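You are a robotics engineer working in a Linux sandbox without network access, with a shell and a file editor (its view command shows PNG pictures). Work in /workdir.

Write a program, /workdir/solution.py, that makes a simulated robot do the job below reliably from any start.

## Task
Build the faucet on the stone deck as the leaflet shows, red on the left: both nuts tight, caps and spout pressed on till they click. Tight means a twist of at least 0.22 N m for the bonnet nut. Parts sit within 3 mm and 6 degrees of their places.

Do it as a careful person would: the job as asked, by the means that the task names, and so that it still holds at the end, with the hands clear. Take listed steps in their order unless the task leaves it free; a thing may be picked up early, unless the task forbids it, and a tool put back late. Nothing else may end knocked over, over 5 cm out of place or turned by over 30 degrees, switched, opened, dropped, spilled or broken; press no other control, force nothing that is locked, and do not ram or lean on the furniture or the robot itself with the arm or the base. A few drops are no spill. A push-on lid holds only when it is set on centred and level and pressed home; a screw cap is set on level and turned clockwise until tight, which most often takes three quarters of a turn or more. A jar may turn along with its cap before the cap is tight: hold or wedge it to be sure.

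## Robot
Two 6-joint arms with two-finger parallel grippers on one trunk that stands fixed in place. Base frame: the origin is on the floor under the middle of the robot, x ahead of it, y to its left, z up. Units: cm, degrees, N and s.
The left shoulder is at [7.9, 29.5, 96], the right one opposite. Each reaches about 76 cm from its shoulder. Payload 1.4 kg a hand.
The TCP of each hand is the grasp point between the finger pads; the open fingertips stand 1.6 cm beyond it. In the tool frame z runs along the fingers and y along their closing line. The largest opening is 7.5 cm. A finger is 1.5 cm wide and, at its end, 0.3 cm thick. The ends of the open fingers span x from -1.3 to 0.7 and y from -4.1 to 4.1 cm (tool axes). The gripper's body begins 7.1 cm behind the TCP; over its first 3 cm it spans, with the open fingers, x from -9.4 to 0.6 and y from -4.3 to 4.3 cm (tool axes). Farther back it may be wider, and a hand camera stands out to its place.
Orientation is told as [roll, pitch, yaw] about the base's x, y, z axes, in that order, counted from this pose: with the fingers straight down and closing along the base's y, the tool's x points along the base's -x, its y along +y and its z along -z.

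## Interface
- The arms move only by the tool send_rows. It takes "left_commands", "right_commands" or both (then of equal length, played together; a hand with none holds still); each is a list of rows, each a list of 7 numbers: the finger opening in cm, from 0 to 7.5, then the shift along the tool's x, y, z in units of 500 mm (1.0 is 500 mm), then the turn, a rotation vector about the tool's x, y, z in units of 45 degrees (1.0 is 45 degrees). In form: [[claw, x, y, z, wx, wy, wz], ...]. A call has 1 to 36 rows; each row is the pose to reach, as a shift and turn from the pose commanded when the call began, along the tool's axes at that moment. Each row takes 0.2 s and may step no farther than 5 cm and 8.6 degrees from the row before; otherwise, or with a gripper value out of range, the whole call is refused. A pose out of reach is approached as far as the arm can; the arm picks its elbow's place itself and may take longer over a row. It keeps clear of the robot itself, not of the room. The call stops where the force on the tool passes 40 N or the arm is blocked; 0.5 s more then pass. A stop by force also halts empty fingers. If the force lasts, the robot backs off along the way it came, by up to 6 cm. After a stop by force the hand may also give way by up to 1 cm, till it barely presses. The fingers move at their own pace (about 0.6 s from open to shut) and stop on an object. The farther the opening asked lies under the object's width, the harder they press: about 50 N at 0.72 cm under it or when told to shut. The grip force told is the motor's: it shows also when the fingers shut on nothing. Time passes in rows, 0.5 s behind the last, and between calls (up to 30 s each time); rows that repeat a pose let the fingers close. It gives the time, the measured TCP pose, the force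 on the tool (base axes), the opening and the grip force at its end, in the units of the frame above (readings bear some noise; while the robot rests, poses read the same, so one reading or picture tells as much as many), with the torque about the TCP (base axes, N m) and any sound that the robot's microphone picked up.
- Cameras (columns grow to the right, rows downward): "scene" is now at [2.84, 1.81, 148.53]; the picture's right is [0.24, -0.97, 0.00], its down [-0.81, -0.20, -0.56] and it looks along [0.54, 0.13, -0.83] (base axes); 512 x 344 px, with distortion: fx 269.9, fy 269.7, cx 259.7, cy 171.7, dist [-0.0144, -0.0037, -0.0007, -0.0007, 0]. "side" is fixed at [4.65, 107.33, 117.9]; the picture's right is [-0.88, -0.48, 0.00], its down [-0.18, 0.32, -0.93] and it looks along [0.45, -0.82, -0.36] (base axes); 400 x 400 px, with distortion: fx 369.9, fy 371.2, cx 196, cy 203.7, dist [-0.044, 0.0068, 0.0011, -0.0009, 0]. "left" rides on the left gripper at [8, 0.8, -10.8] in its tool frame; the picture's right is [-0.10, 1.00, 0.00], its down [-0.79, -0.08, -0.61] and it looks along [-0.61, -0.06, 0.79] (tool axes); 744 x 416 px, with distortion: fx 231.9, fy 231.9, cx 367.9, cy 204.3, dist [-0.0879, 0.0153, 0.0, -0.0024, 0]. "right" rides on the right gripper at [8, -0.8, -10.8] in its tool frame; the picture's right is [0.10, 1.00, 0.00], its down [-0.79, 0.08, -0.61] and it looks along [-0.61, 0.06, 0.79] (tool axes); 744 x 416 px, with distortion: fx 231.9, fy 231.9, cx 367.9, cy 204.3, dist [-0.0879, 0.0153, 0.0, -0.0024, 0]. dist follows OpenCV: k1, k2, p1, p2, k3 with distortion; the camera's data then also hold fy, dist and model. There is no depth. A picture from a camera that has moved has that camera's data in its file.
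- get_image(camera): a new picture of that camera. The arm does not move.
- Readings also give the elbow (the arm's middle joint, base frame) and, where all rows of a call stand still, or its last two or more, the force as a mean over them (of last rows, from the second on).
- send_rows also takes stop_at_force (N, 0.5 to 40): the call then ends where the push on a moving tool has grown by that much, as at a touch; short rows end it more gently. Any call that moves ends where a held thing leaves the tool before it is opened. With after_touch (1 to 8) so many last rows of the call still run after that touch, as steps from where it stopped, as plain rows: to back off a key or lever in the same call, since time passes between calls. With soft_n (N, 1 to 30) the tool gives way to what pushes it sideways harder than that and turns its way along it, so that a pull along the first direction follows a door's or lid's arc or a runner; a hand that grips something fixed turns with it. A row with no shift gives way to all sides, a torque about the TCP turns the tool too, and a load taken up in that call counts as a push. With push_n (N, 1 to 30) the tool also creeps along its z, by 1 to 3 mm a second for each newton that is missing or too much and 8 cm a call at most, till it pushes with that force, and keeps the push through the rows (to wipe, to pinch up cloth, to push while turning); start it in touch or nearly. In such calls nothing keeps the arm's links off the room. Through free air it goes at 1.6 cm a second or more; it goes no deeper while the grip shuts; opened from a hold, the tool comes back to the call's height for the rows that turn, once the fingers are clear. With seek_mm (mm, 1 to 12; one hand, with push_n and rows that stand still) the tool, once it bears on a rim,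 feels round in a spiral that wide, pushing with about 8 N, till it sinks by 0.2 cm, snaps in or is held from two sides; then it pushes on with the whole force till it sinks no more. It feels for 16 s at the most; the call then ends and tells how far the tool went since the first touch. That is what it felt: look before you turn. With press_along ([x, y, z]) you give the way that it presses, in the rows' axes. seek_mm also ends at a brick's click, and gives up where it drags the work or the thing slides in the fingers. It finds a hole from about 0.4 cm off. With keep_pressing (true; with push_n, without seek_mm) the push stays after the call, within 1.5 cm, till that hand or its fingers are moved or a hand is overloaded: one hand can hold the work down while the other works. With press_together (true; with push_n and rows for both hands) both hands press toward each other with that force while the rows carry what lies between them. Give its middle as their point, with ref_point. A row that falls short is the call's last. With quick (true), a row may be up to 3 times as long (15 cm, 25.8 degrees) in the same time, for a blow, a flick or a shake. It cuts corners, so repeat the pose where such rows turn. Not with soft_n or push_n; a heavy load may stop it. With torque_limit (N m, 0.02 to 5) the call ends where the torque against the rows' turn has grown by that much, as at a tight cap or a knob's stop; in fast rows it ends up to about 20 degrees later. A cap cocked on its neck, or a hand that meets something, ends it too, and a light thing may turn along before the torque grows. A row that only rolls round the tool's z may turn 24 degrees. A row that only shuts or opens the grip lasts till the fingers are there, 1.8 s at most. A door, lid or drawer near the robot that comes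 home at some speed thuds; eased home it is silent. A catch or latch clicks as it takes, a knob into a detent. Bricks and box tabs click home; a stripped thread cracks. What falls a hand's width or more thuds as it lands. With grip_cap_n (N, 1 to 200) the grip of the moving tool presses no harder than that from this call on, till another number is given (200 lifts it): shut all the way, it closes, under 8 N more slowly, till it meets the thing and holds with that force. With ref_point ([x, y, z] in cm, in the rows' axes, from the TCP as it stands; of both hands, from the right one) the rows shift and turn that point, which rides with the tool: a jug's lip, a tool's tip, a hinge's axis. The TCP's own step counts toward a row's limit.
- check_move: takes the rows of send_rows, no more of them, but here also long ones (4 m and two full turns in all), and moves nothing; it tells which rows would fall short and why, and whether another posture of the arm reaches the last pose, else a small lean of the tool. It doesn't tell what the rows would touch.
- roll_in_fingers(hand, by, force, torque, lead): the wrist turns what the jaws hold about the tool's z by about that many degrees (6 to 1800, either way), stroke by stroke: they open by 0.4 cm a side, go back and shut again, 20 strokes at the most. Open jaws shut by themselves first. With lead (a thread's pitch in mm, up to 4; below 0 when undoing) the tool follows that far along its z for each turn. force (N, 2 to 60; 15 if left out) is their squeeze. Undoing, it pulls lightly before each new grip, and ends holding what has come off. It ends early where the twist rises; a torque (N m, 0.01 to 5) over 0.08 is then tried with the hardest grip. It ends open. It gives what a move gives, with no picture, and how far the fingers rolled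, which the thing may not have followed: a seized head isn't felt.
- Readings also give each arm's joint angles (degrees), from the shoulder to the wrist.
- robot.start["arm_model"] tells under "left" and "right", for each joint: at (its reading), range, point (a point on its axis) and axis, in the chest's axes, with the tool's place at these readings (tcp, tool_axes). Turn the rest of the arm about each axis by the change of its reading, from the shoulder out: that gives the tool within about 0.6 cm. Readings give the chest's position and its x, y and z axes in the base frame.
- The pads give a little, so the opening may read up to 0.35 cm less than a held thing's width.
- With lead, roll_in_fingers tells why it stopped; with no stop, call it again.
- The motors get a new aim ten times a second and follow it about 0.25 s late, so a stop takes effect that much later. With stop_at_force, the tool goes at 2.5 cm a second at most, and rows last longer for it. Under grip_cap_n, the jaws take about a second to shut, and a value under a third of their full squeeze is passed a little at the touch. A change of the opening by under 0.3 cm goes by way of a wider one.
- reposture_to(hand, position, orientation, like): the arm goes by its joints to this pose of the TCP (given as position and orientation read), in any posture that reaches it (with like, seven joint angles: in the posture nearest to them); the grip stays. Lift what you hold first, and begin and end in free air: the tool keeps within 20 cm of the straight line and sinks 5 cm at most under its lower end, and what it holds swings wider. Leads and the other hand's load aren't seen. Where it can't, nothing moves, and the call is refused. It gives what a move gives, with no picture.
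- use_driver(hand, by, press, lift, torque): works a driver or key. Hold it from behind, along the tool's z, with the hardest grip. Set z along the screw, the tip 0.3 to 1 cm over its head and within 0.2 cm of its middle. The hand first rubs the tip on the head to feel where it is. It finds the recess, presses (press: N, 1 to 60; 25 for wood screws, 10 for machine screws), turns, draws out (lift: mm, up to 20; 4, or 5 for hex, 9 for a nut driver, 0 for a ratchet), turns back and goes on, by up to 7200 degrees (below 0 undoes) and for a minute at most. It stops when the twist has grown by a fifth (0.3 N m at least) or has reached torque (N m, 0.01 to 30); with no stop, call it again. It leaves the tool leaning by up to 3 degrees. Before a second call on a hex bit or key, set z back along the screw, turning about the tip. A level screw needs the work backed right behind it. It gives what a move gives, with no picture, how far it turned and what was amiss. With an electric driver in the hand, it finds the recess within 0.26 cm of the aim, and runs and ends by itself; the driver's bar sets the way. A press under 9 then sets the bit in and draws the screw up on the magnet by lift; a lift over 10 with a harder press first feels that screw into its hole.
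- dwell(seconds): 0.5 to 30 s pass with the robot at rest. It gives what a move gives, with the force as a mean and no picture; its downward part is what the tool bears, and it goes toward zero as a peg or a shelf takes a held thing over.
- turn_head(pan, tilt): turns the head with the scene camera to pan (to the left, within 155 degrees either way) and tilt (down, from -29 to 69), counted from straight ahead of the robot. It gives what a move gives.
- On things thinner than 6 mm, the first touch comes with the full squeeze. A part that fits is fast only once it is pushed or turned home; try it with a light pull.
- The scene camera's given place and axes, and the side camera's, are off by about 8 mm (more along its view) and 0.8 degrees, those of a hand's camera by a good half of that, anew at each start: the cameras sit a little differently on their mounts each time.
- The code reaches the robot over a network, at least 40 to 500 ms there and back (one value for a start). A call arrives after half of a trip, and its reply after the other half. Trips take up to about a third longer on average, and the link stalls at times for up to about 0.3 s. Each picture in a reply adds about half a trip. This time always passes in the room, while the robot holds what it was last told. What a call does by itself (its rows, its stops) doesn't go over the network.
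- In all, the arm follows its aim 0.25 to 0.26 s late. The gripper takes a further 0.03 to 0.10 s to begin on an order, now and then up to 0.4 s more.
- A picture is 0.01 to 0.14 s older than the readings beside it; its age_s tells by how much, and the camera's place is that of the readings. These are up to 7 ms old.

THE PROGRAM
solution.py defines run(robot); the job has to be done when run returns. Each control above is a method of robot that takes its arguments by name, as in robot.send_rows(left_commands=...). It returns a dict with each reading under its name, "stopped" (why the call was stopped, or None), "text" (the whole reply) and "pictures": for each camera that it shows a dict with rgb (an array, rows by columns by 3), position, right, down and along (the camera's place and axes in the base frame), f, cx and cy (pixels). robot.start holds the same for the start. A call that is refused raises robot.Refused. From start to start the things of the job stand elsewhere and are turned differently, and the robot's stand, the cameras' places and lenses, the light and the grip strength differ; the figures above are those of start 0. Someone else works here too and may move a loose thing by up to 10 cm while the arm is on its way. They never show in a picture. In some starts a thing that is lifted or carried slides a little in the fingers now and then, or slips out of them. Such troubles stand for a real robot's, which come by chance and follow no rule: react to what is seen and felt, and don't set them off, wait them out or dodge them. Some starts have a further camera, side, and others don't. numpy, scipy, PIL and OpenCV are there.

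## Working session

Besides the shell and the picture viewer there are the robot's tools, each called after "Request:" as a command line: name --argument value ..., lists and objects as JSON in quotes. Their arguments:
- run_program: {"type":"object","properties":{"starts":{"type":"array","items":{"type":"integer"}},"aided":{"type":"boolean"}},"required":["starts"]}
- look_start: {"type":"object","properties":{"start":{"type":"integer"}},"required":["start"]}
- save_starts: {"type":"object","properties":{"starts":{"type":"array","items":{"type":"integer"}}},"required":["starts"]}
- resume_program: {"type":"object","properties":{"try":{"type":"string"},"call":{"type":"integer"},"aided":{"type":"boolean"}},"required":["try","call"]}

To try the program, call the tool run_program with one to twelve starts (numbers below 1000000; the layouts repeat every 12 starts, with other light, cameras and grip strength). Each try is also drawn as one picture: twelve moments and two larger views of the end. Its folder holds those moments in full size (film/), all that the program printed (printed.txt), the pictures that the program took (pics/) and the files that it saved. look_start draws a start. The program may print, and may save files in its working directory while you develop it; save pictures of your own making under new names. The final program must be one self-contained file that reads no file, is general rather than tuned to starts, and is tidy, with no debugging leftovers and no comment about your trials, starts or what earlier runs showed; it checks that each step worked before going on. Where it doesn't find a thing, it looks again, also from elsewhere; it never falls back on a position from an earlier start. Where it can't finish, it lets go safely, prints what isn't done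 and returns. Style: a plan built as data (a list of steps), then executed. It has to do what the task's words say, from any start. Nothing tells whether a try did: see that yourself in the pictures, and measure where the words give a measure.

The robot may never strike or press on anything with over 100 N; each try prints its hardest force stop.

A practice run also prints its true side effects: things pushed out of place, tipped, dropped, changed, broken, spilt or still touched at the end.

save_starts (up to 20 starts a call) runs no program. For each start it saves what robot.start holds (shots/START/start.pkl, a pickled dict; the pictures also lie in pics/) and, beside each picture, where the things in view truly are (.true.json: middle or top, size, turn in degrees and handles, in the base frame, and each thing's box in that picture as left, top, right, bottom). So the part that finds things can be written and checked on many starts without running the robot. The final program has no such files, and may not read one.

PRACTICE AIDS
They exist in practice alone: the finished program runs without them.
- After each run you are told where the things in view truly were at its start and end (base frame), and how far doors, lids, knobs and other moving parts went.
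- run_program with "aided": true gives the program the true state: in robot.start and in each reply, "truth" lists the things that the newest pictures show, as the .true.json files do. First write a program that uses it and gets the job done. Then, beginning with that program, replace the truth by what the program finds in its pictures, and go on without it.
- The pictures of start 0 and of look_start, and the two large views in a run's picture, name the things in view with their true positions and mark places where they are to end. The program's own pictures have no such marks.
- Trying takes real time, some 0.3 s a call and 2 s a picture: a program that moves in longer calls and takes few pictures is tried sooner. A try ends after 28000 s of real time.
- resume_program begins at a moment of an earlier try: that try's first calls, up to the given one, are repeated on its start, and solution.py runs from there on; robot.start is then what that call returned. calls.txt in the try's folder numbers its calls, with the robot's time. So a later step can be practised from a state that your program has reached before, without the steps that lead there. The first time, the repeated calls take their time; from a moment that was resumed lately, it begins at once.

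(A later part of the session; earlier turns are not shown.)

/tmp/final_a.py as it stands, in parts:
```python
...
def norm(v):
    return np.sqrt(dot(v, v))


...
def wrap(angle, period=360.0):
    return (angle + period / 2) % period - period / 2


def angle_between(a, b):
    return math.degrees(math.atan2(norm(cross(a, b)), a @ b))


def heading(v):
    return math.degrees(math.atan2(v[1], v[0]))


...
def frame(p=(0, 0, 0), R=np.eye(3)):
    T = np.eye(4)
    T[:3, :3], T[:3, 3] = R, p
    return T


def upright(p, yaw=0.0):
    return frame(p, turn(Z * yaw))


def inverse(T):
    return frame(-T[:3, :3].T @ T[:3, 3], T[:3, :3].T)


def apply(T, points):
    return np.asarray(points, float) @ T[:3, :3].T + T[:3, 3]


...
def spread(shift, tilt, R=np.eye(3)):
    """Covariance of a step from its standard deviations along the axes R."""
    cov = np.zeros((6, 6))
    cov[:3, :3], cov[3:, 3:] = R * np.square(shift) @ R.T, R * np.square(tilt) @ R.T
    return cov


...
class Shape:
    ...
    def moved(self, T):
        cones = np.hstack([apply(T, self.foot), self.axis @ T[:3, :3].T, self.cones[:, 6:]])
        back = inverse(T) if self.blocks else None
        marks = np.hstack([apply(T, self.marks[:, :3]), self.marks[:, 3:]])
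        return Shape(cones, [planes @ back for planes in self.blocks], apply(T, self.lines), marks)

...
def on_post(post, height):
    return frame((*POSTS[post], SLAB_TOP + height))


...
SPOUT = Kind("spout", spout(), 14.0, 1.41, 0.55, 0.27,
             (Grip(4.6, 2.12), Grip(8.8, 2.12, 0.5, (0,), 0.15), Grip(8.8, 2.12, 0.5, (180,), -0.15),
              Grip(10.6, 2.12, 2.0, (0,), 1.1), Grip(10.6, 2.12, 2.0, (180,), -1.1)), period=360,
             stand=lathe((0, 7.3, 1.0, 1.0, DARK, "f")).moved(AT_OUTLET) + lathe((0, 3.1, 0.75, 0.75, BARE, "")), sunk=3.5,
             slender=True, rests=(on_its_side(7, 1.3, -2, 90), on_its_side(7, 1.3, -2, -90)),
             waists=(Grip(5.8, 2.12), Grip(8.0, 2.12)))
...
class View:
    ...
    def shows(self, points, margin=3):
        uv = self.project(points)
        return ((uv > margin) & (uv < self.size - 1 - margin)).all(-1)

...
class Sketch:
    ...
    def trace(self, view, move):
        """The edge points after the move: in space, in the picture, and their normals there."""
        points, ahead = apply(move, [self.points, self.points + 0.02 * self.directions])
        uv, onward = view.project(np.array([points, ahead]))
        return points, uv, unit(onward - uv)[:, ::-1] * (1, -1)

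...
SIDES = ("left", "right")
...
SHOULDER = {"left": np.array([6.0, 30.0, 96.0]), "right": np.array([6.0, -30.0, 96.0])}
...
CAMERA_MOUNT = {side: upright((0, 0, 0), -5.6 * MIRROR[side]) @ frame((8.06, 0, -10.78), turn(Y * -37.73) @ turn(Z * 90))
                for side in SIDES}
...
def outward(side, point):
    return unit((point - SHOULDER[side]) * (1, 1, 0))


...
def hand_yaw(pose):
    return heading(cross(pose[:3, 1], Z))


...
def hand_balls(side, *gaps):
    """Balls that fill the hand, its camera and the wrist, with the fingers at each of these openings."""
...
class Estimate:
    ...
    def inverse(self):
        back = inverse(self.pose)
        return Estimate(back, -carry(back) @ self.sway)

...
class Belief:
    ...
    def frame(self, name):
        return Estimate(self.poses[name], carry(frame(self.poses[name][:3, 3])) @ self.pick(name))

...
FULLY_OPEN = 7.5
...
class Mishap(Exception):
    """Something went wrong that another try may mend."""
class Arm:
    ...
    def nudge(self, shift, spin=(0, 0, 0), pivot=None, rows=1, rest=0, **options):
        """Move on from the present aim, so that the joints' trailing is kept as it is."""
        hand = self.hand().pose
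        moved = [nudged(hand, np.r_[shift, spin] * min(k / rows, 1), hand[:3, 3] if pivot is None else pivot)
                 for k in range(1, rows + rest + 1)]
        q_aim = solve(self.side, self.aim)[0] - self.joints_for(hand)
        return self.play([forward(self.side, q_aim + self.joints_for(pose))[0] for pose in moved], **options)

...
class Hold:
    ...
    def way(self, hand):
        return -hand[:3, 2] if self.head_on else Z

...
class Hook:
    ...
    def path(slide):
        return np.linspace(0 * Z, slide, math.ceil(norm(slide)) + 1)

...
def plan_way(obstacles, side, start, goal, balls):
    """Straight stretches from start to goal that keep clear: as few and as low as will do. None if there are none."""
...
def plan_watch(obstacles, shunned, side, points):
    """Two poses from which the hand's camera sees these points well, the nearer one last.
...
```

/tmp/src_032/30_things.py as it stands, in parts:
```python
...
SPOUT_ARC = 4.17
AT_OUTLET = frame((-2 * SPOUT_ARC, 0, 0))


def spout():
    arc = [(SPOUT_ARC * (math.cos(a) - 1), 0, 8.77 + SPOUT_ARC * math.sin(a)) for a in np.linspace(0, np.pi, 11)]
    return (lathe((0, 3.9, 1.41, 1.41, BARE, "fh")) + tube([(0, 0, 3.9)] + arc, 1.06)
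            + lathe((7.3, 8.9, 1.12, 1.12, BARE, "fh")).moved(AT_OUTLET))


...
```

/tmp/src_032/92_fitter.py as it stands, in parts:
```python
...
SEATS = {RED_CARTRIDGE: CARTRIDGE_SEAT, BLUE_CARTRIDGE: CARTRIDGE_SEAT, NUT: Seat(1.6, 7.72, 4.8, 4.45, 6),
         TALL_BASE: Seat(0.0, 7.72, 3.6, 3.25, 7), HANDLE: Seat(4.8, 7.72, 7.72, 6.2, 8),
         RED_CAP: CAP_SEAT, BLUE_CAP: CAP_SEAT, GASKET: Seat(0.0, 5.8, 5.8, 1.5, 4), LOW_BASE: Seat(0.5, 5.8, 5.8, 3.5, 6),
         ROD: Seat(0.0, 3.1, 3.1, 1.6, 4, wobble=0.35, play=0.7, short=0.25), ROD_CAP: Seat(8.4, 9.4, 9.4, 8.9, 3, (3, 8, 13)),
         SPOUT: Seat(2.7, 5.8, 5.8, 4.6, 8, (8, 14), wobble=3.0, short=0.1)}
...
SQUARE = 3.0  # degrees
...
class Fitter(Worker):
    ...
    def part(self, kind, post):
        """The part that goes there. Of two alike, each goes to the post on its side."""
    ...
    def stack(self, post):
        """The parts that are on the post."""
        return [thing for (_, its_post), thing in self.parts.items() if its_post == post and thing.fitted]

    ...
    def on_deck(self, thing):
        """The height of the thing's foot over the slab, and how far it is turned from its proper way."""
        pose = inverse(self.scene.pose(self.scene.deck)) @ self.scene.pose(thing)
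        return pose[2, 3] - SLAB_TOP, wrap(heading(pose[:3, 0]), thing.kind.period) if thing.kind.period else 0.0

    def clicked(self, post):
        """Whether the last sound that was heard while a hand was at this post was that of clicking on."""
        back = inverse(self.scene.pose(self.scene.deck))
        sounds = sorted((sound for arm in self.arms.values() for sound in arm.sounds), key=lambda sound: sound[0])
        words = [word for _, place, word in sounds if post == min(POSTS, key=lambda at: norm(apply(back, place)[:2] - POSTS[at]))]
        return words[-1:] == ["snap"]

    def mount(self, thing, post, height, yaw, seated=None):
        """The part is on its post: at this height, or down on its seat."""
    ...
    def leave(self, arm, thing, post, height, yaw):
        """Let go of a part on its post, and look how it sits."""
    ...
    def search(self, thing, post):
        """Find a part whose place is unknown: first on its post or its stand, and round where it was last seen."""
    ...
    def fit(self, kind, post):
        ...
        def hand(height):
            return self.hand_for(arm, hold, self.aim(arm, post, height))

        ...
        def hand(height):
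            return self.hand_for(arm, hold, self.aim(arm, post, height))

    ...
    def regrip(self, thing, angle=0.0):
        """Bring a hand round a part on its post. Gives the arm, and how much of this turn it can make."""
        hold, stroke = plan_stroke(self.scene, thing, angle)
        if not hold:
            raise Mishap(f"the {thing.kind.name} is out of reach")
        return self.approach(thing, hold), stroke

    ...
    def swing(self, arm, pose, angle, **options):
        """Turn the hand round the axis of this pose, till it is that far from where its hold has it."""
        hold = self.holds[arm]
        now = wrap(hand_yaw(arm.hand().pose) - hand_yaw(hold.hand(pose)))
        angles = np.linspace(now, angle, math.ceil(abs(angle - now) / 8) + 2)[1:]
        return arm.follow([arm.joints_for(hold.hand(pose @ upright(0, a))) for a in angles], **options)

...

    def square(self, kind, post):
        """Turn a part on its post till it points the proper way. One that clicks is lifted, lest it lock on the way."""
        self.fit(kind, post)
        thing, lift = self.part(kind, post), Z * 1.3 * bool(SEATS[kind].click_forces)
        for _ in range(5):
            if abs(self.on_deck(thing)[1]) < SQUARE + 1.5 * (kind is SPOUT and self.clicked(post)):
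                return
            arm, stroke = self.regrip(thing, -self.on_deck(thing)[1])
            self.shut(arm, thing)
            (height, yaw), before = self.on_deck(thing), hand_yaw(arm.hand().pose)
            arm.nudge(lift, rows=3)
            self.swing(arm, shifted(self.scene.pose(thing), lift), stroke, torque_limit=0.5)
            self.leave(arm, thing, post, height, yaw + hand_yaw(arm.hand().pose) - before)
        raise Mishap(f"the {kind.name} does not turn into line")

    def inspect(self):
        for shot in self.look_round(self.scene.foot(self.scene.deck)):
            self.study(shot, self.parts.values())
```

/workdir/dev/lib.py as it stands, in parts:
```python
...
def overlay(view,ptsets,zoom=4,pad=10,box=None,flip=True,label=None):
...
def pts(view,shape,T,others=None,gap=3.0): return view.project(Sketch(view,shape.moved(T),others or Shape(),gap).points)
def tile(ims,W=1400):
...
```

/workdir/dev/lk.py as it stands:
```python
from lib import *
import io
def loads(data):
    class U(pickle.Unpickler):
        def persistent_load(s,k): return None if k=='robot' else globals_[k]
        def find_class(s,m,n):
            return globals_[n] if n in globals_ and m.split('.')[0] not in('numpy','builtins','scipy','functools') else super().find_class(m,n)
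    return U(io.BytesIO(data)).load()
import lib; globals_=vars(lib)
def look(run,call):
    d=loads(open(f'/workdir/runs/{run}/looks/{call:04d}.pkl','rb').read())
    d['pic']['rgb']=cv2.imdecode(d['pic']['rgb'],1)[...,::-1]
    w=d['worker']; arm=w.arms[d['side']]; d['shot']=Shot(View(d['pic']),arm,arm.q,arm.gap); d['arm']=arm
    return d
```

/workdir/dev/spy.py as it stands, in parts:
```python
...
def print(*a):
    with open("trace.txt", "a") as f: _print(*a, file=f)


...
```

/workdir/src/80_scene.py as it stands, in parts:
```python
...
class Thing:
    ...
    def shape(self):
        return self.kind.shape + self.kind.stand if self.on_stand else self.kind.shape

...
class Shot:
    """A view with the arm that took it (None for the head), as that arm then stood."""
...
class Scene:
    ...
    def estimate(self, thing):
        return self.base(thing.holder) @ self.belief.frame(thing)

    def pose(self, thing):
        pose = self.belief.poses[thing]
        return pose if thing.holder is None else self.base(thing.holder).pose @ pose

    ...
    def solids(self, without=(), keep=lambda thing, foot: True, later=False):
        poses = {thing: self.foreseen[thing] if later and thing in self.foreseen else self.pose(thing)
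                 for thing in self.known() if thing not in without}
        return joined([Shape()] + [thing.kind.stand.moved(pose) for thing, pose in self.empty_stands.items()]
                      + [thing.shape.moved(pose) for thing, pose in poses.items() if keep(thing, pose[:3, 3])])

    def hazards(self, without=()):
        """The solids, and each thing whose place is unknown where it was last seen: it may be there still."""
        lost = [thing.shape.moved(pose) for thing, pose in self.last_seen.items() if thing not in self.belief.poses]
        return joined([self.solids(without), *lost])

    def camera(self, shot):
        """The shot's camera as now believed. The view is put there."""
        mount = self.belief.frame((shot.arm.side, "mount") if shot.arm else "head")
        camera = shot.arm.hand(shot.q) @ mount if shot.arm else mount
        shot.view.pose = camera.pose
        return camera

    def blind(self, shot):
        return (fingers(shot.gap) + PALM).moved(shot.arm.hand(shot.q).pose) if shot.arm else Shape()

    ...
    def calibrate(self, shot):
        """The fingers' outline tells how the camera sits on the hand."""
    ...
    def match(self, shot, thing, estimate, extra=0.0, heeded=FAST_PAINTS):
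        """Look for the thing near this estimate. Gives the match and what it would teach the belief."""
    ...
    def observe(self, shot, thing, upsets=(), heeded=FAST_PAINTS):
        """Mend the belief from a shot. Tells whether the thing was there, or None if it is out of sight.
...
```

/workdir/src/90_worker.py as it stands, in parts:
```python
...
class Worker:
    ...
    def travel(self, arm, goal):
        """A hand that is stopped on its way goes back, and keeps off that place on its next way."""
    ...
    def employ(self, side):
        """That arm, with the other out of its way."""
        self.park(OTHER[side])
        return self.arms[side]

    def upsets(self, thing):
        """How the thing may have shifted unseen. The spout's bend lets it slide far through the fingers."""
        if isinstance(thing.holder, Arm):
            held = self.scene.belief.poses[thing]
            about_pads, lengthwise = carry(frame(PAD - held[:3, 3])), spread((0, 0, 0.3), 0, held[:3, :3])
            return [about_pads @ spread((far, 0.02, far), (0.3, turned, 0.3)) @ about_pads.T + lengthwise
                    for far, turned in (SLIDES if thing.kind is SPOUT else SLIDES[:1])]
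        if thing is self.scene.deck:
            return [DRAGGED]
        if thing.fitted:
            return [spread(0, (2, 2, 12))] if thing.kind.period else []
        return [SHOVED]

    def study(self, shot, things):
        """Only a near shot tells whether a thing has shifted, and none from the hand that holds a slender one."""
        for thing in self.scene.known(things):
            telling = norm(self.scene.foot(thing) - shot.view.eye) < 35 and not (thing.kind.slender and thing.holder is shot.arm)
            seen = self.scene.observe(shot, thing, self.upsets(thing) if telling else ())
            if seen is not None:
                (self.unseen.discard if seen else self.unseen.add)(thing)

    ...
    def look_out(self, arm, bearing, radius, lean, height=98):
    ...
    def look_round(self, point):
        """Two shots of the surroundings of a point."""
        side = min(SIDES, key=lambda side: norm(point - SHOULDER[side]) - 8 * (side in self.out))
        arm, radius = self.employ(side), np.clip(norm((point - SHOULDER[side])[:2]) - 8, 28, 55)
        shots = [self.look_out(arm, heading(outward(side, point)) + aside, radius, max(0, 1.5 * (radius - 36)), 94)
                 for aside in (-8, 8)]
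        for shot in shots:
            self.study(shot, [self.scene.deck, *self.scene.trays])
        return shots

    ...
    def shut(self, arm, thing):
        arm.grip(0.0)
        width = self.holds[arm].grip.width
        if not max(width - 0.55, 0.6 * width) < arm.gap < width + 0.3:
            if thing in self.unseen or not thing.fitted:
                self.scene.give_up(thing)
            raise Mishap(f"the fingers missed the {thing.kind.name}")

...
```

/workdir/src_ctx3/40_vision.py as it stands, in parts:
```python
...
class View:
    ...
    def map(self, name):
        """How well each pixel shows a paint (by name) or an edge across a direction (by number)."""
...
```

```bash
cd /workdir; cat > /tmp/ed2.py <<'EOF'
def sub(path, old, new):
    s = open(path).read(); assert s.count(old) == 1, (path, old, s.count(old)); open(path, 'w').write(s.replace(old, new))
s = open('src/92_fitter.py').read()
old = s[s.index('    def square(self, kind, post):'):s.index('    def inspect(self):')]
sub('src/92_fitter.py', old, '''    def lift_and_turn(self, arm, thing, post, angle):
        """Turn a part that locks when it clicks: it is lifted off its catch for that."""
        lift, goal = 1.3, hand_yaw(arm.hand().pose) + angle
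        arm.nudge(Z * lift, rows=3)
        while self.clicked(post) and lift < 2:
            arm.nudge(Z * 0.5, rows=2)
            lift += 0.5
        for _ in range(3):
            left = wrap(goal - hand_yaw(arm.hand().pose))
            foot, rows = self.scene.foot(thing), math.ceil(abs(left) / 5) + 1
            if abs(left) < 1 or arm.nudge(0 * Z, Z * left, foot, rows, torque_limit=0.3):
                break
        arm.nudge(Z * (1.0 - lift), rows=2)

    def sight(self, thing, post):
        """Look from some way off where a long part points: the hand that is at it sees too little of it."""
        def merit(off):
            self.mount(thing, post, height, yaw + off)
            return sum(scene.match(shot, thing, scene.estimate(thing))[0].score for shot in shots) - 0.002 * abs(off)

        scene, (_, yaw) = self.scene, self.on_deck(thing)
        shots, height = self.look_round(scene.foot(scene.deck)), SEATS[thing.kind].height + 0.6 * (not self.clicked(post))
        self.mount(thing, post, height, yaw + max(range(-15, 16, 3), key=merit))
        for shot in shots:
            scene.observe(shot, thing)

    def square(self, kind, post):
        """Turn a part on its post till it points the proper way."""
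        self.fit(kind, post)
        thing = self.part(kind, post)
        for _ in range(5):
            if kind is SPOUT:
                self.sight(thing, post)
            if abs(self.on_deck(thing)[1]) < SQUARE + 1.0 * (kind is SPOUT and self.clicked(post)):
                return
            arm, stroke = self.regrip(thing, -self.on_deck(thing)[1])
            self.shut(arm, thing)
            (height, yaw), before = self.on_deck(thing), hand_yaw(arm.hand().pose)
            if kind is SPOUT:
                self.lift_and_turn(arm, thing, post, stroke)
            else:
                self.swing(arm, self.scene.pose(thing), stroke, torque_limit=0.5)
            self.leave(arm, thing, post, height, yaw + hand_yaw(arm.hand().pose) - before)
        raise Mishap(f"the {kind.name} does not turn into line")

''')
EOF
python3 /tmp/ed2.py; cd dev; cat > f12.py <<'EOF'
from lk import *
import re, copy
from multiprocessing import Pool
def job(run):
    out = []
    tr = open(f'/workdir/runs/{run}/trace.txt').read()
    m = re.search(r"STEP \d+ inspect call (\d+)", tr)
    if not m: return run, out
    ns = [n for n in sorted(int(os.path.basename(f)[:4]) for f in glob.glob(f'/workdir/runs/{run}/looks/*.pkl')) if n > int(m.group(1))][:2]
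    for off in (0, 4, -7, 11):
        d0, d = look(run, ns[0]), look(run, ns[1]); w = d['worker']; sp = next(t for t in w.scene.parts if t.kind is SPOUT)
        if not sp.fitted: return run, out
        s0 = d0['shot']; shots = [Shot(s0.view, w.arms[d0['side']], s0.q, s0.gap), d['shot']]
        w.scene.calibrate(shots[1])
        def look_round(p):
            for shot in shots: w.study(shot, [w.scene.deck, *w.scene.trays])
            return shots
        w.look_round = look_round
        tr_ = {t['name']: t for t in (d0['truth'] or []) + (d['truth'] or [])}
        true = wrap(tr_['gooseneck spout']['yaw'] - tr_['faucet deck']['yaw'])
        w.scene.belief.poses[sp] = w.scene.belief.poses[sp] @ upright(0, off)
        t0 = time.process_time(); w.sight(sp, 'shank'); t0 = time.process_time() - t0
        sc = [w.scene.match(s, sp, w.scene.estimate(sp))[0] for s in shots]
        out.append(f"{w.on_deck(sp)[1] - true:+.1f} ({sc[0].score:.2f} {sc[1].score:.2f})")
    return run, out + [f"true {true} {t0:.1f}s"]
runs = sorted(os.path.basename(r) for r in glob.glob('/workdir/runs/0[23]*') if glob.glob(r + '/looks') and os.path.basename(r)[:3] in ('024', '026', '028', '030'))
with Pool(2) as p:
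    for run, out in p.map(job, runs): print(run, '   '.join(out))
EOF
timeout 550 python3 f12.py
```

```text
024_start36 +3.9 (0.39 0.31)   +3.9 (0.39 0.31)   +3.8 (0.39 0.31)   +3.4 (0.34 0.24)   true 1.0 1.6s
024_start37 
024_start38 +0.9 (0.39 0.43)   +1.1 (0.39 0.43)   +0.6 (0.39 0.42)   +0.9 (0.39 0.43)   true -1.0 1.4s
024_start39 +3.0 (0.37 0.33)   -0.7 (0.41 0.34)   +0.8 (0.39 0.33)   -0.5 (0.41 0.34)   true 0.0 1.1s
024_start40 +0.7 (0.37 0.42)   +0.9 (0.37 0.42)   +0.9 (0.37 0.42)   +0.9 (0.37 0.42)   true 0.0 1.7s
024_start41 -6.7 (0.28 0.37)   -7.5 (0.29 0.37)   -9.4 (0.25 0.37)   +2.5 (0.35 0.36)   true 1.0 1.5s
026_start42 +0.7 (0.40 0.41)   +0.6 (0.39 0.41)   +0.6 (0.39 0.42)   +0.8 (0.39 0.41)   true 0.0 1.2s
026_start43 +1.2 (0.35 0.39)   +1.2 (0.35 0.38)   +1.1 (0.35 0.39)   +1.2 (0.35 0.39)   true 0.0 1.9s
026_start44 
026_start45 +1.2 (0.41 0.38)   +1.4 (0.41 0.38)   +1.2 (0.41 0.38)   +1.4 (0.41 0.38)   true 0.0 1.9s
026_start46 +0.6 (0.34 0.37)   +0.5 (0.33 0.37)   +0.5 (0.33 0.37)   +0.5 (0.33 0.37)   true 1.0 1.6s
026_start47 +0.6 (0.47 0.46)   +0.5 (0.47 0.46)   +0.4 (0.47 0.46)   +0.5 (0.47 0.46)   true 0.0 1.2s
028_start48 +0.2 (0.41 0.41)   +0.2 (0.41 0.41)   -0.1 (0.41 0.41)   +0.4 (0.41 0.41)   true 1.0 1.1s
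028_start49 +1.1 (0.38 0.41)   +1.3 (0.37 0.41)   +1.0 (0.38 0.41)   +1.2 (0.38 0.41)   true 0.0 1.5s
028_start50 +0.1 (0.37 0.41)   +0.4 (0.37 0.41)   -0.2 (0.38 0.41)   +1.7 (0.33 0.42)   true 0.0 2.1s
028_start51 
028_start52 +0.3 (0.39 0.42)   +0.7 (0.39 0.43)   +0.5 (0.40 0.43)   +0.8 (0.39 0.43)   true 0.0 1.2s
028_start53 -11.1 (0.25 0.36)   +6.4 (0.42 0.26)   -11.5 (0.24 0.36)   +8.4 (0.41 0.28)   true -1.0 1.6s
030_start54 +0.7 (0.37 0.42)   +1.1 (0.37 0.42)   +0.6 (0.37 0.42)   +0.7 (0.37 0.42)   true 0.0 1.5s
030_start55 
030_start56 +0.1 (0.35 0.45)   +0.2 (0.36 0.45)   +0.7 (0.35 0.44)   +0.7 (0.35 0.44)   true 1.0 1.7s
030_start57 +0.7 (0.37 0.34)   +0.9 (0.37 0.34)   +0.4 (0.38 0.34)   +1.0 (0.36 0.34)   true 1.0 1.5s
030_start58 +0.3 (0.37 0.43)   +0.5 (0.37 0.43)   +0.2 (0.37 0.43)   +0.3 (0.37 0.43)   true 3.0 1.1s
030_start59 +0.3 (0.46 0.41)   +0.3 (0.44 0.41)   +0.1 (0.44 0.41)   +0.3 (0.44 0.41)   true 0.0 1.1s
```

```bash
cd /workdir/dev; cat > f13.py <<'EOF'
from lk import *
import re
ims = []
for run in ('024_start36', '028_start53', '026_start42'):
    tr = open(f'/workdir/runs/{run}/trace.txt').read()
    m = re.search(r"STEP \d+ inspect call (\d+)", tr)
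    ns = [n for n in sorted(int(os.path.basename(f)[:4]) for f in glob.glob(f'/workdir/runs/{run}/looks/*.pkl')) if n > int(m.group(1))][:2]
    for n in ns:
        d = look(run, n); w = d['worker']; sp = next(t for t in w.scene.parts if t.kind is SPOUT); shot = d['shot']
        w.scene.calibrate(shot); w.study(shot, [w.scene.deck]); w.scene.camera(shot)
        P = w.scene.pose(w.scene.deck) @ on_post('shank', 2.7)
        ims.append(overlay(shot.view, [pts(shot.view, SPOUT.shape, P, w.scene.blind(shot))], 0.94, box=(0, 0, 744, 416), label=f"{run} {n}"))
        print(run, n, shot.view.eye, w.scene.foot(w.scene.deck), heading(w.scene.pose(w.scene.deck)[:3, 0]))
cv2.imwrite('/tmp/a.png', tile(ims))
EOF
python3 f13.py
```

```text
024_start36 691 [ 33.99  26.89 112.03] [56.47 29.28 73.84] 0.4714416409122685
024_start36 693 [ 33.75  34.42 111.86] [56.47 29.29 73.84] 0.4722788321183672
028_start53 697 [ 35.06  23.39 104.35] [51.81 24.32 73.93] -119.8387731185432
028_start53 699 [ 35.82  31.42 104.12] [51.82 24.32 73.93] -119.83835915235186
026_start42 664 [ 31.14  15.06 112.6 ] [53.14  8.48 73.84] -1.2488772421175105
026_start42 667 [ 38.19  21.22 106.95] [53.15  8.47 73.84] -1.2553821324293784
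```

View /tmp/a.png

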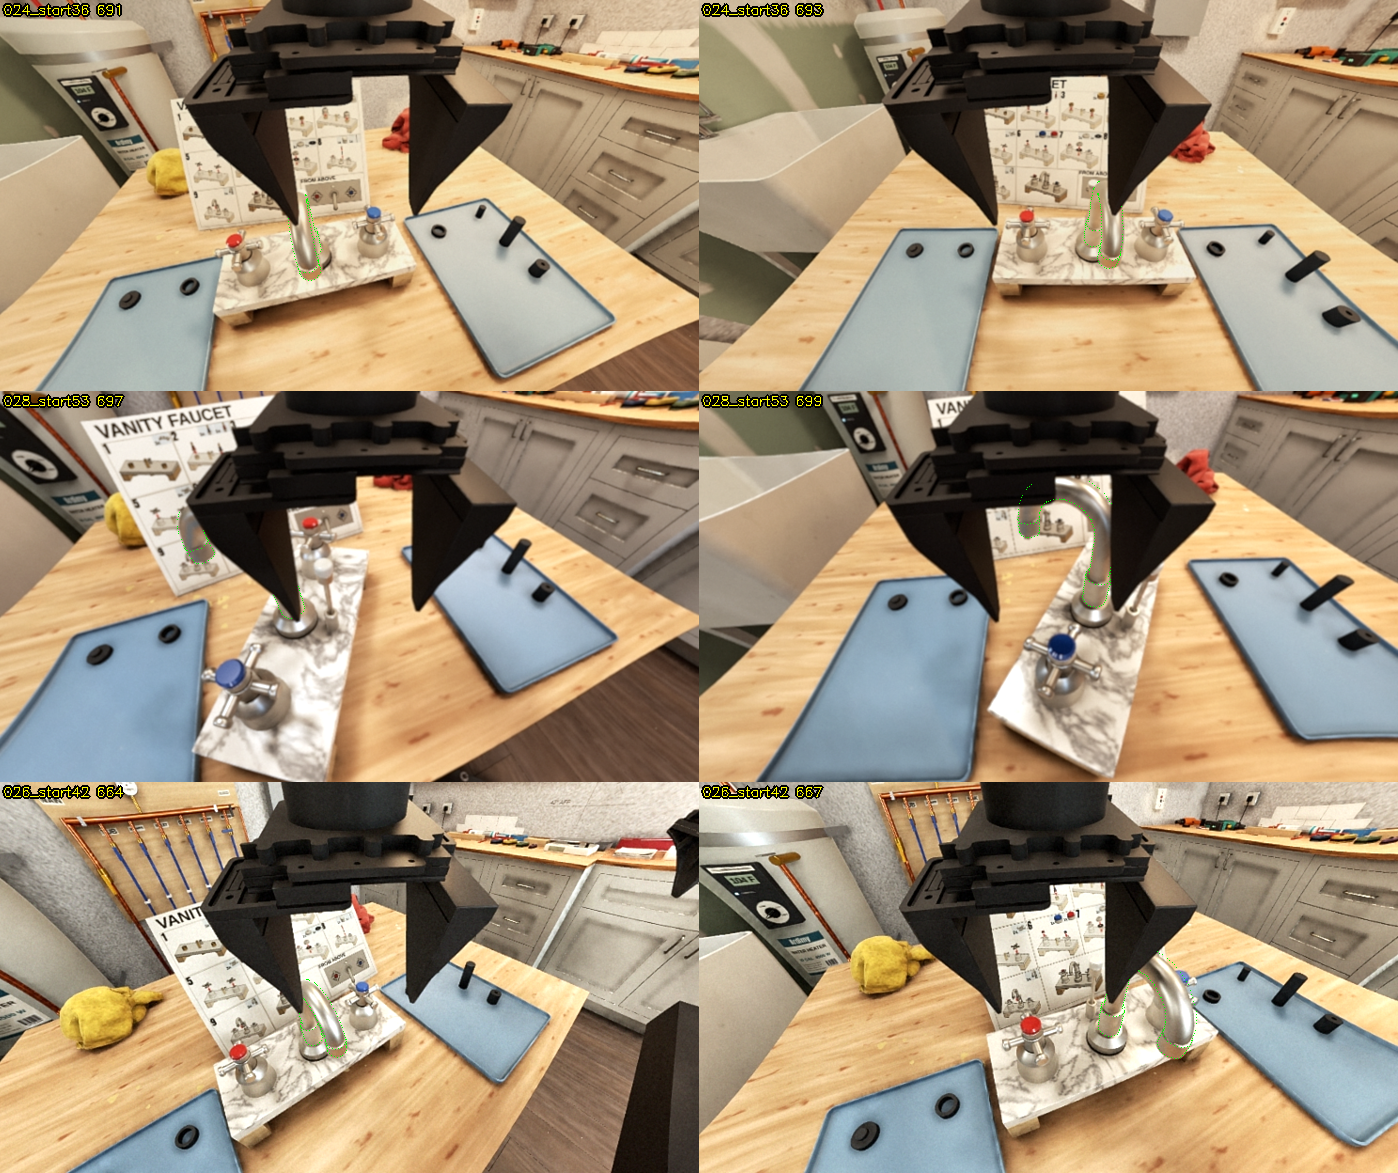

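```bash
cd /workdir; cat > /tmp/ed3.py <<'EOF'
def sub(path, old, new):
    s = open(path).read(); assert s.count(old) == 1, (path, old, s.count(old)); open(path, 'w').write(s.replace(old, new))
s = open('src/92_fitter.py').read()
old = s[s.index('    def sight(self, thing, post):'):s.index('    def square(self, kind, post):')]
sub('src/92_fitter.py', old, '''    def sight(self, thing, post):
        """Look from some way off whether a long part points as it is believed to: from close by, too little of it shows."""
        def merit(estimate, doubt=0.0):
            return sum(scene.match(shot, thing, estimate, doubt)[0].score for shot in shots)

        def merit_at(yaw):
            return merit(scene.estimate(scene.deck) @ on_post(post, height) @ upright(0, yaw), spread(0.15, (1.5, 1.5, 2)))

        scene, height = self.scene, SEATS[thing.kind].height + 0.2 * (not self.clicked(post))
        shots = self.look_round(scene.foot(scene.deck))
        best = max(self.on_deck(thing)[1] + np.arange(-15, 16, 3), key=merit_at)
        if merit_at(best) > merit(scene.estimate(thing)) + 0.12:
            self.mount(thing, post, height, best)
            for shot in shots:
                scene.observe(shot, thing)

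''')
EOF
python3 /tmp/ed3.py; cd dev; sed -i 's/for off in (0, 4, -7, 11)/for off in (0, 4, -4, 7, -7, 11)/; s/out.append(f"{w.on_deck(sp)\[1\] - true:+.1f} ({sc\[0\].score:.2f} {sc\[1\].score:.2f})")/out.append(f"{w.on_deck(sp)[1] - true:+5.1f} ({sc[0].score + sc[1].score:.2f})")/' f12.py; timeout 570 python3 f12.py
```

```text
024_start36  -0.2 (0.73)    +3.8 (0.67)    +4.2 (0.70)    -0.1 (0.74)    +4.2 (0.69)    +4.3 (0.70)   true 1.0 1.4s
024_start37 
024_start38  -0.0 (0.82)    +4.0 (0.83)    +0.9 (0.82)    +1.0 (0.82)    +0.9 (0.78)    +0.9 (0.82)   true -1.0 1.6s
024_start39  -0.2 (0.75)    +3.8 (0.70)    +2.4 (0.71)    +2.2 (0.70)    +2.3 (0.71)    +2.3 (0.70)   true 0.0 1.5s
024_start40  -0.9 (0.79)    +3.1 (0.80)    -4.9 (0.71)    +0.9 (0.79)    +0.9 (0.78)    +0.9 (0.77)   true 0.0 1.7s
024_start41  -6.7 (0.65)    -2.5 (0.69)    -6.8 (0.65)    +0.5 (0.71)    -6.9 (0.65)    +4.5 (0.69)   true 1.0 1.2s
026_start42  -0.3 (0.79)    +0.6 (0.81)    -4.3 (0.70)    +0.7 (0.80)    +0.5 (0.81)    +0.8 (0.81)   true 0.0 1.1s
026_start43  +0.1 (0.72)    +4.1 (0.65)    -3.9 (0.66)    +1.3 (0.74)    +1.4 (0.74)    +1.1 (0.74)   true 0.0 1.5s
026_start44 
026_start45  +0.1 (0.70)    +4.1 (0.70)    +1.3 (0.80)    +1.1 (0.79)    +1.3 (0.80)    +1.2 (0.79)   true 0.0 1.7s
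026_start46  -0.6 (0.68)    +3.4 (0.70)    +0.5 (0.70)    +0.6 (0.70)    +0.5 (0.70)    +0.6 (0.70)   true 1.0 1.1s
026_start47  +0.1 (0.93)    +4.1 (0.90)    -3.9 (0.90)    +0.5 (0.93)    +0.4 (0.93)    +0.5 (0.93)   true 0.0 1.1s
028_start48  -0.3 (0.82)    +3.7 (0.80)    +0.1 (0.82)    +0.1 (0.82)    +0.1 (0.82)    +0.1 (0.82)   true 1.0 1.0s
028_start49  -0.6 (0.76)    +3.4 (0.75)    +1.2 (0.79)    +0.9 (0.79)    +1.3 (0.78)    +1.2 (0.79)   true 0.0 1.7s
028_start50  -0.5 (0.77)    +3.5 (0.76)    -4.5 (0.74)    +1.4 (0.78)    +0.1 (0.78)    -0.0 (0.78)   true 0.0 1.8s
028_start51 
028_start52  -0.1 (0.80)    +3.9 (0.74)    -4.1 (0.74)    +0.6 (0.82)    +0.8 (0.82)    +0.6 (0.82)   true 0.0 1.3s
028_start53  +0.1 (0.72)    +4.1 (0.75)    -3.9 (0.71)    +7.1 (0.68)    -6.9 (0.64)    +6.4 (0.68)   true -1.0 1.5s
030_start54  -0.2 (0.77)    +3.8 (0.76)    -4.2 (0.73)    +0.7 (0.79)    +0.6 (0.79)    +0.6 (0.79)   true 0.0 1.2s
030_start55 
030_start56  -0.9 (0.78)    +3.1 (0.79)    -4.9 (0.71)    +0.9 (0.80)    +1.1 (0.81)    +0.2 (0.81)   true 1.0 2.8s
030_start57  +1.2 (0.71)    +5.2 (0.65)    -2.8 (0.71)    +0.8 (0.71)    +0.5 (0.71)    +0.5 (0.71)   true 1.0 1.4s
030_start58  -0.6 (0.78)    +3.4 (0.71)    +0.2 (0.80)    +0.4 (0.79)    +0.4 (0.79)    +0.3 (0.79)   true 3.0 1.5s
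030_start59  +0.2 (0.85)    +0.3 (0.85)    -3.8 (0.82)    +0.3 (0.85)    +0.2 (0.85)    +0.3 (0.85)   true 0.0 1.0s
```

```bash
cd /workdir/dev; cat > f14.py <<'EOF'
from lk import *
import re
for run in sys.argv[1:]:
    tr = open(f'/workdir/runs/{run}/trace.txt').read()
    m = re.search(r"STEP \d+ inspect call (\d+)", tr)
    ns = [n for n in sorted(int(os.path.basename(f)[:4]) for f in glob.glob(f'/workdir/runs/{run}/looks/*.pkl')) if n > int(m.group(1))][:2]
    d0, d = look(run, ns[0]), look(run, ns[1]); w = d['worker']; scene = w.scene; sp = next(t for t in w.scene.parts if t.kind is SPOUT)
    s0 = d0['shot']; shots = [Shot(s0.view, w.arms[d0['side']], s0.q, s0.gap), d['shot']]
    w.scene.calibrate(shots[1])
    for shot in shots: w.study(shot, [w.scene.deck, *w.scene.trays])
    print(run, w.on_deck(sp), [(round(scene.match(s, sp, scene.estimate(sp))[0].score, 2), round(scene.match(s, sp, scene.estimate(sp))[0].share, 2)) for s in shots])
    for yaw in range(-12, 13, 3):
        ms = [scene.match(s, sp, scene.estimate(scene.deck) @ on_post('shank', 2.7) @ upright(0, yaw), spread(0.15, (1.5, 1.5, 2)))[0] for s in shots]
        print(yaw, [f"{m.score:.2f} {heading((inverse(scene.pose(scene.deck)) @ m.pose)[:3, 0]):.1f} sd {m.spread[5, 5] ** .5:.1f}" for m in ms])
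EOF
python3 f14.py 024_start41 028_start53 024_start36
```

```text
024_start41 (np.float64(2.61793444270044), -5.490371773360636) [(np.float64(0.26), np.float64(0.32)), (np.float64(0.35), np.float64(0.79))]
-12 ['0.45 -11.9 sd 0.8', '0.35 -7.6 sd 0.4']
-9 ['0.26 -7.7 sd 0.6', '0.37 -6.3 sd 0.4']
-6 ['0.29 -1.2 sd 0.7', '0.37 -5.4 sd 0.5']
-3 ['0.33 1.8 sd 0.5', '0.38 1.3 sd 0.4']
0 ['0.35 2.2 sd 0.5', '0.39 1.5 sd 0.4']
3 ['0.36 2.9 sd 0.6', '0.39 1.7 sd 0.4']
6 ['0.36 3.7 sd 0.7', '0.38 1.9 sd 0.4']
9 ['0.18 9.8 sd 0.7', '0.37 2.3 sd 0.5']
12 ['0.22 10.4 sd 0.6', '0.35 6.6 sd 0.6']
028_start53 (np.float64(2.689485222080842), -0.8874621687550075) [(np.float64(0.37), np.float64(0.38)), (np.float64(0.35), np.float64(0.83))]
-12 ['0.29 -14.2 sd 0.5', '0.33 -11.4 sd 0.5']
-9 ['0.35 -0.6 sd 0.6', '0.36 -5.9 sd 0.5']
-6 ['0.38 0.6 sd 0.6', '0.36 -4.0 sd 0.5']
-3 ['0.36 1.6 sd 0.6', '0.36 -0.1 sd 0.4']
0 ['0.39 0.8 sd 0.6', '0.37 0.2 sd 0.4']
3 ['0.38 1.2 sd 0.6', '0.36 0.4 sd 0.5']
6 ['0.37 2.3 sd 0.6', '0.35 0.6 sd 0.5']
9 ['0.21 9.7 sd 0.7', '0.33 1.2 sd 0.5']
12 ['0.19 15.1 sd 0.8', '0.31 9.1 sd 0.7']
024_start36 (np.float64(2.76103331380798), 0.8251282289458004) [(np.float64(0.39), np.float64(0.88)), (np.float64(0.34), np.float64(0.91))]
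-12 ['0.21 -11.6 sd 0.3', '0.31 -14.0 sd 0.3']
-9 ['0.23 -4.5 sd 0.3', '0.22 -7.4 sd 0.3']
-6 ['0.23 -4.2 sd 0.3', '0.33 1.4 sd 0.3']
-3 ['0.36 0.9 sd 0.2', '0.34 1.6 sd 0.3']
0 ['0.40 1.5 sd 0.3', '0.35 0.3 sd 0.4']
3 ['0.37 4.6 sd 0.3', '0.35 2.4 sd 0.3']
6 ['0.38 1.4 sd 0.3', '0.34 2.0 sd 0.3']
9 ['0.36 4.8 sd 0.3', '0.22 10.0 sd 0.4']
12 ['0.23 8.7 sd 0.3', '0.24 10.9 sd 0.4']
```

```bash
cd /workdir; cat > /tmp/ed4.py <<'EOF'
def sub(path, old, new):
    s = open(path).read(); assert s.count(old) == 1, (path, old, s.count(old)); open(path, 'w').write(s.replace(old, new))
s = open('src/92_fitter.py').read()
old = s[s.index('    def sight(self, thing, post):'):s.index('    def square(self, kind, post):')]
sub('src/92_fitter.py', old, '''    def sight(self, spout, post):
        """Look from two sides where the spout points: the hand that is at it sees too little of it."""
        def merit(off):
            estimate = scene.estimate(scene.deck) @ on_post(post, height) @ upright(0, yaw + off)
            return sum(scene.match(shot, spout, estimate, spread(0.15, (1.5, 1.5, 2)))[0].score for shot in shots) + 0.1 * (not off)

        scene, pose, shots = self.scene, self.scene.pose(spout), []
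        height, yaw = SEATS[SPOUT].height + 0.2 * (not self.clicked(post)), self.on_deck(spout)[1]
        arm = self.handiest(pose[:3, 3])
        arm.claw = FULLY_OPEN
        for lookout in plan_watch(scene.solids([spout]), spout.shape.moved(pose), arm.side, apply(pose, SPOUT_SIGHTS)):
            self.travel(arm, lookout)
            shots.append(self.look(arm, scene.deck, *self.stack(post)[:-1]))
        self.mount(spout, post, height, yaw + max(range(-15, 16, 3), key=merit))
        for shot in shots:
            scene.observe(shot, spout)

''')
sub('src/30_things.py', '''AT_OUTLET = frame((-2 * SPOUT_ARC, 0, 0))
''', '''AT_OUTLET = frame((-2 * SPOUT_ARC, 0, 0))
SPOUT_SIGHTS = (-SPOUT_ARC, 0, 8), (0, 0, 2), (0, 0, 9), (-SPOUT_ARC, 0, 14), (-2 * SPOUT_ARC, 0, 7)  # its middle, then its ends
''')
sub('src/90_worker.py', '''    def upsets(self, thing):''', '''    def handiest(self, point):
        """Employ the arm that is nearest to the point, or nearly so and out already."""
        return self.employ(min(SIDES, key=lambda side: norm(point - SHOULDER[side]) - 8 * (side in self.out)))

    def upsets(self, thing):''')
sub('src/90_worker.py', '''        side = min(SIDES, key=lambda side: norm(point - SHOULDER[side]) - 8 * (side in self.out))
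        arm, radius = self.employ(side), np.clip(norm((point - SHOULDER[side])[:2]) - 8, 28, 55)
        shots = [self.look_out(arm, heading(outward(side, point)) + aside, radius, max(0, 1.5 * (radius - 36)), 94)
''', '''        arm = self.handiest(point)
        radius = np.clip(norm((point - SHOULDER[arm.side])[:2]) - 8, 28, 55)
        shots = [self.look_out(arm, heading(outward(arm.side, point)) + aside, radius, max(0, 1.5 * (radius - 36)), 94)
''')
EOF
python3 /tmp/ed4.py; cd dev; cat > f15.py <<'EOF'
from lk import *
import re
from multiprocessing import Pool
def job(run):
    tr = open(f'/workdir/runs/{run}/trace.txt').read()
    m = re.search(r"STEP \d+ inspect call (\d+)", tr)
    if not m: return run, ''
    ns = [n for n in sorted(int(os.path.basename(f)[:4]) for f in glob.glob(f'/workdir/runs/{run}/looks/*.pkl')) if n <= int(m.group(1))]
    d = look(run, ns[-1]); w = d['worker']; scene = w.scene; sp = next(t for t in w.scene.parts if t.kind is SPOUT)
    if not sp.fitted: return run, ''
    pose = scene.pose(sp); out = []
    for side in SIDES:
        t0 = time.process_time()
        try: poses = plan_watch(scene.solids([sp]), sp.shape.moved(pose), side, apply(pose, SPOUT_SIGHTS))
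        except Mishap: out.append(side + ' none'); continue
        s = side[0] + '*' * (side == d['side']); start = w.arms[side].hand().pose
        for P in poses:
            eye = apply(inverse(pose), (P @ CAMERA_MOUNT[side])[:3, 3]) - SPOUT_SIGHTS[0]
            way = plan_way(scene.hazards(), side, start, P, hand_balls(side, 7.5)); start = P
            s += f" [r {norm(eye):.0f} az {heading(eye):.0f} el {90 - angle_between(eye, Z):.0f} way {way and len(way)}]"
        out.append(s + f" {time.process_time() - t0:.1f}s")
    return run, ' | '.join(out)
runs = sorted(os.path.basename(r) for r in glob.glob('/workdir/runs/0[23]*') if glob.glob(r + '/looks') and os.path.basename(r)[:3] in ('024', '026', '028', '030'))
with Pool(2) as p:
    for run, out in p.map(job, runs):
        if out: print(run[-2:], out)
EOF
timeout 550 python3 f15.py
```

```text
36 left none | right none
38 left none | right none
39 left none | right none
40 left none | right none
41 left none | right none
42 left none | right none
43 left none | right none
45 left none | right none
46 left none | right none
47 left none | right none
48 left none | right none
49 left none | right none
50 left none | right none
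52 left none | right none
53 left none | right none
54 left none | right none
55 left none | right none
56 left none | right none
57 left none | right none
58 left none | right none
59 left none | right none
```

```bash
cd /workdir; sed -i 's/(-SPOUT_ARC, 0, 8), (0, 0, 2), (0, 0, 9)/(-SPOUT_ARC, 0, 8), (0, 0, 4), (0, 0, 9)/' src/30_things.py; cd dev; timeout 550 python3 f15.py
```

```text
multiprocessing.pool.RemoteTraceback: 
"""
Traceback (most recent call last):
  File "/workdir/dev/f15.py", line 19, in job
    way = plan_way(scene.hazards(), side, start, P, hand_balls(side, 7.5)); start = P
                   ~~~~~~~~~~~~~^^
  File "/workdir/src/80_scene.py", line 124, in hazards
    lost = [thing.shape.moved(pose) for thing, pose in self.last_seen.items() if thing not in self.belief.poses]
            ~~~~~~~~~~~~~~~~~^^^^^^
  File "/workdir/src/20_shapes.py", line 32, in moved
    cones = np.hstack([apply(T, self.foot), self.axis @ T[:3, :3].T, self.cones[:, 6:]])
                       ~~~~~^^^^^^^^^^^^^^
  File "/workdir/src/10_geometry.py", line 79, in apply
    return np.asarray(points, float) @ T[:3, :3].T + T[:3, 3]
                                       ~^^^^^^^^
IndexError: too many indices for array: array is 1-dimensional, but 2 were indexed
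"""

The above exception was the direct cause of the following exception:

Traceback (most recent call last):
  File "/workdir/dev/f15.py", line 25, in <module>
    for run, out in p.map(job, runs):
                    ~~~~~^^^^^^^^^^^
IndexError: too many indices for array: array is 1-dimensional, but 2 were indexed
```

```bash
cd /workdir/dev; sed -i 's/scene.hazards()/scene.solids()/' f15.py; timeout 550 python3 f15.py
```

```text
36 l* [r 22 az 122 el 18 way 3] [r 19 az -156 el 22 way 3] 1.0s | r [r 27 az -158 el -1 way 1] [r 23 az -111 el -1 way 1] 0.6s
38 l* [r 23 az 117 el 8 way 3] [r 18 az -170 el 21 way 3] 1.0s | r [r 25 az 174 el -2 way 1] [r 19 az -132 el 10 way 3] 0.8s
39 l* [r 21 az 126 el 9 way 3] [r 19 az -164 el 10 way 3] 0.7s | r [r 30 az -169 el -2 way 1] [r 23 az -107 el -2 way 1] 0.4s
40 l* [r 22 az 106 el 18 way 3] [r 19 az -176 el 10 way 3] 0.6s | r [r 27 az 172 el -2 way 1] [r 24 az -102 el 8 way 3] 0.5s
41 l* [r 23 az -111 el 8 way 3] [r 20 az -56 el 10 way 1] 0.5s | r [r 29 az 21 el -1 way 1] [r 27 az -23 el 7 way 2] 0.7s
42 l* [r 22 az 104 el 9 way 3] [r 20 az 179 el 10 way 3] 1.1s | r [r 24 az 177 el 6 way 1] [r 22 az -100 el 9 way 3] 0.9s
43 l* [r 23 az 112 el 9 way 3] [r 19 az -174 el 8 way 3] 1.0s | r [r 24 az -165 el 18 way 1] [r 21 az -88 el 20 way 3] 0.8s
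45 l* [r 25 az -157 el -3 way 4] [r 22 az 114 el 9 way 3] 2.9s | r [r 26 az 158 el -3 way 1] [r 20 az -129 el 9 way 3] 0.8s
46 l* [r 20 az 134 el 9 way 3] [r 20 az -155 el 18 way 3] 1.0s | r [r 24 az 169 el -2 way 1] [r 22 az -91 el 20 way 3] 0.8s
47 l* [r 22 az 114 el 8 way 3] [r 19 az -169 el 8 way 3] 0.7s | r [r 23 az -166 el 18 way 1] [r 23 az -92 el 8 way 3] 0.6s
48 l* [r 22 az 122 el 18 way 3] [r 19 az -156 el 21 way 3] 1.0s | r [r 27 az -158 el -1 way 1] [r 23 az -110 el -1 way 1] 0.6s
49 l* [r 24 az 111 el 8 way 3] [r 20 az -172 el -2 way 3] 0.8s | r [r 28 az 175 el -2 way 1] [r 20 az -115 el 10 way 3] 0.5s
50 l* [r 22 az 107 el 18 way 3] [r 18 az -171 el 11 way 3] 0.8s | r [r 25 az 174 el -2 way 1] [r 20 az -110 el 21 way 3] 0.6s
52 l* [r 22 az 107 el 9 way 3] [r 19 az -175 el 10 way 3] 0.9s | r [r 27 az 173 el -2 way 1] [r 24 az -101 el 8 way 3] 0.7s
53 l* [r 24 az -15 el 26 way 1] [r 21 az -95 el 9 way 3] 0.7s | r [r 29 az 22 el -1 way 1] [r 27 az -22 el 7 way 2] 0.6s
54 l* [r 22 az 104 el 9 way 3] [r 20 az 178 el 9 way 3] 0.7s | r [r 24 az 177 el 6 way 1] [r 22 az -100 el 9 way 3] 0.7s
55 l [r 22 az 111 el 6 way 1] [r 19 az -175 el 5 way 3] 0.8s | r* [r 26 az 179 el -4 way 2] [r 23 az -96 el 6 way 3] 0.5s
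56 l* [r 22 az 104 el 18 way 3] [r 18 az -177 el 10 way 3] 0.7s | r [r 23 az 173 el -2 way 1] [r 23 az -98 el 8 way 3] 0.8s
57 l* [r 25 az -156 el -2 way 4] [r 22 az 115 el 9 way 3] 2.5s | r [r 25 az 159 el -2 way 1] [r 19 az -127 el 10 way 3] 0.6s
58 l* [r 21 az -157 el 9 way 3] [r 20 az 134 el 9 way 3] 0.8s | r [r 24 az 169 el -2 way 1] [r 22 az -91 el 20 way 3] 0.6s
59 l* [r 22 az 113 el 9 way 3] [r 19 az -170 el 8 way 3] 0.8s | r [r 23 az -167 el 18 way 1] [r 23 az -93 el 8 way 3] 0.5s
```

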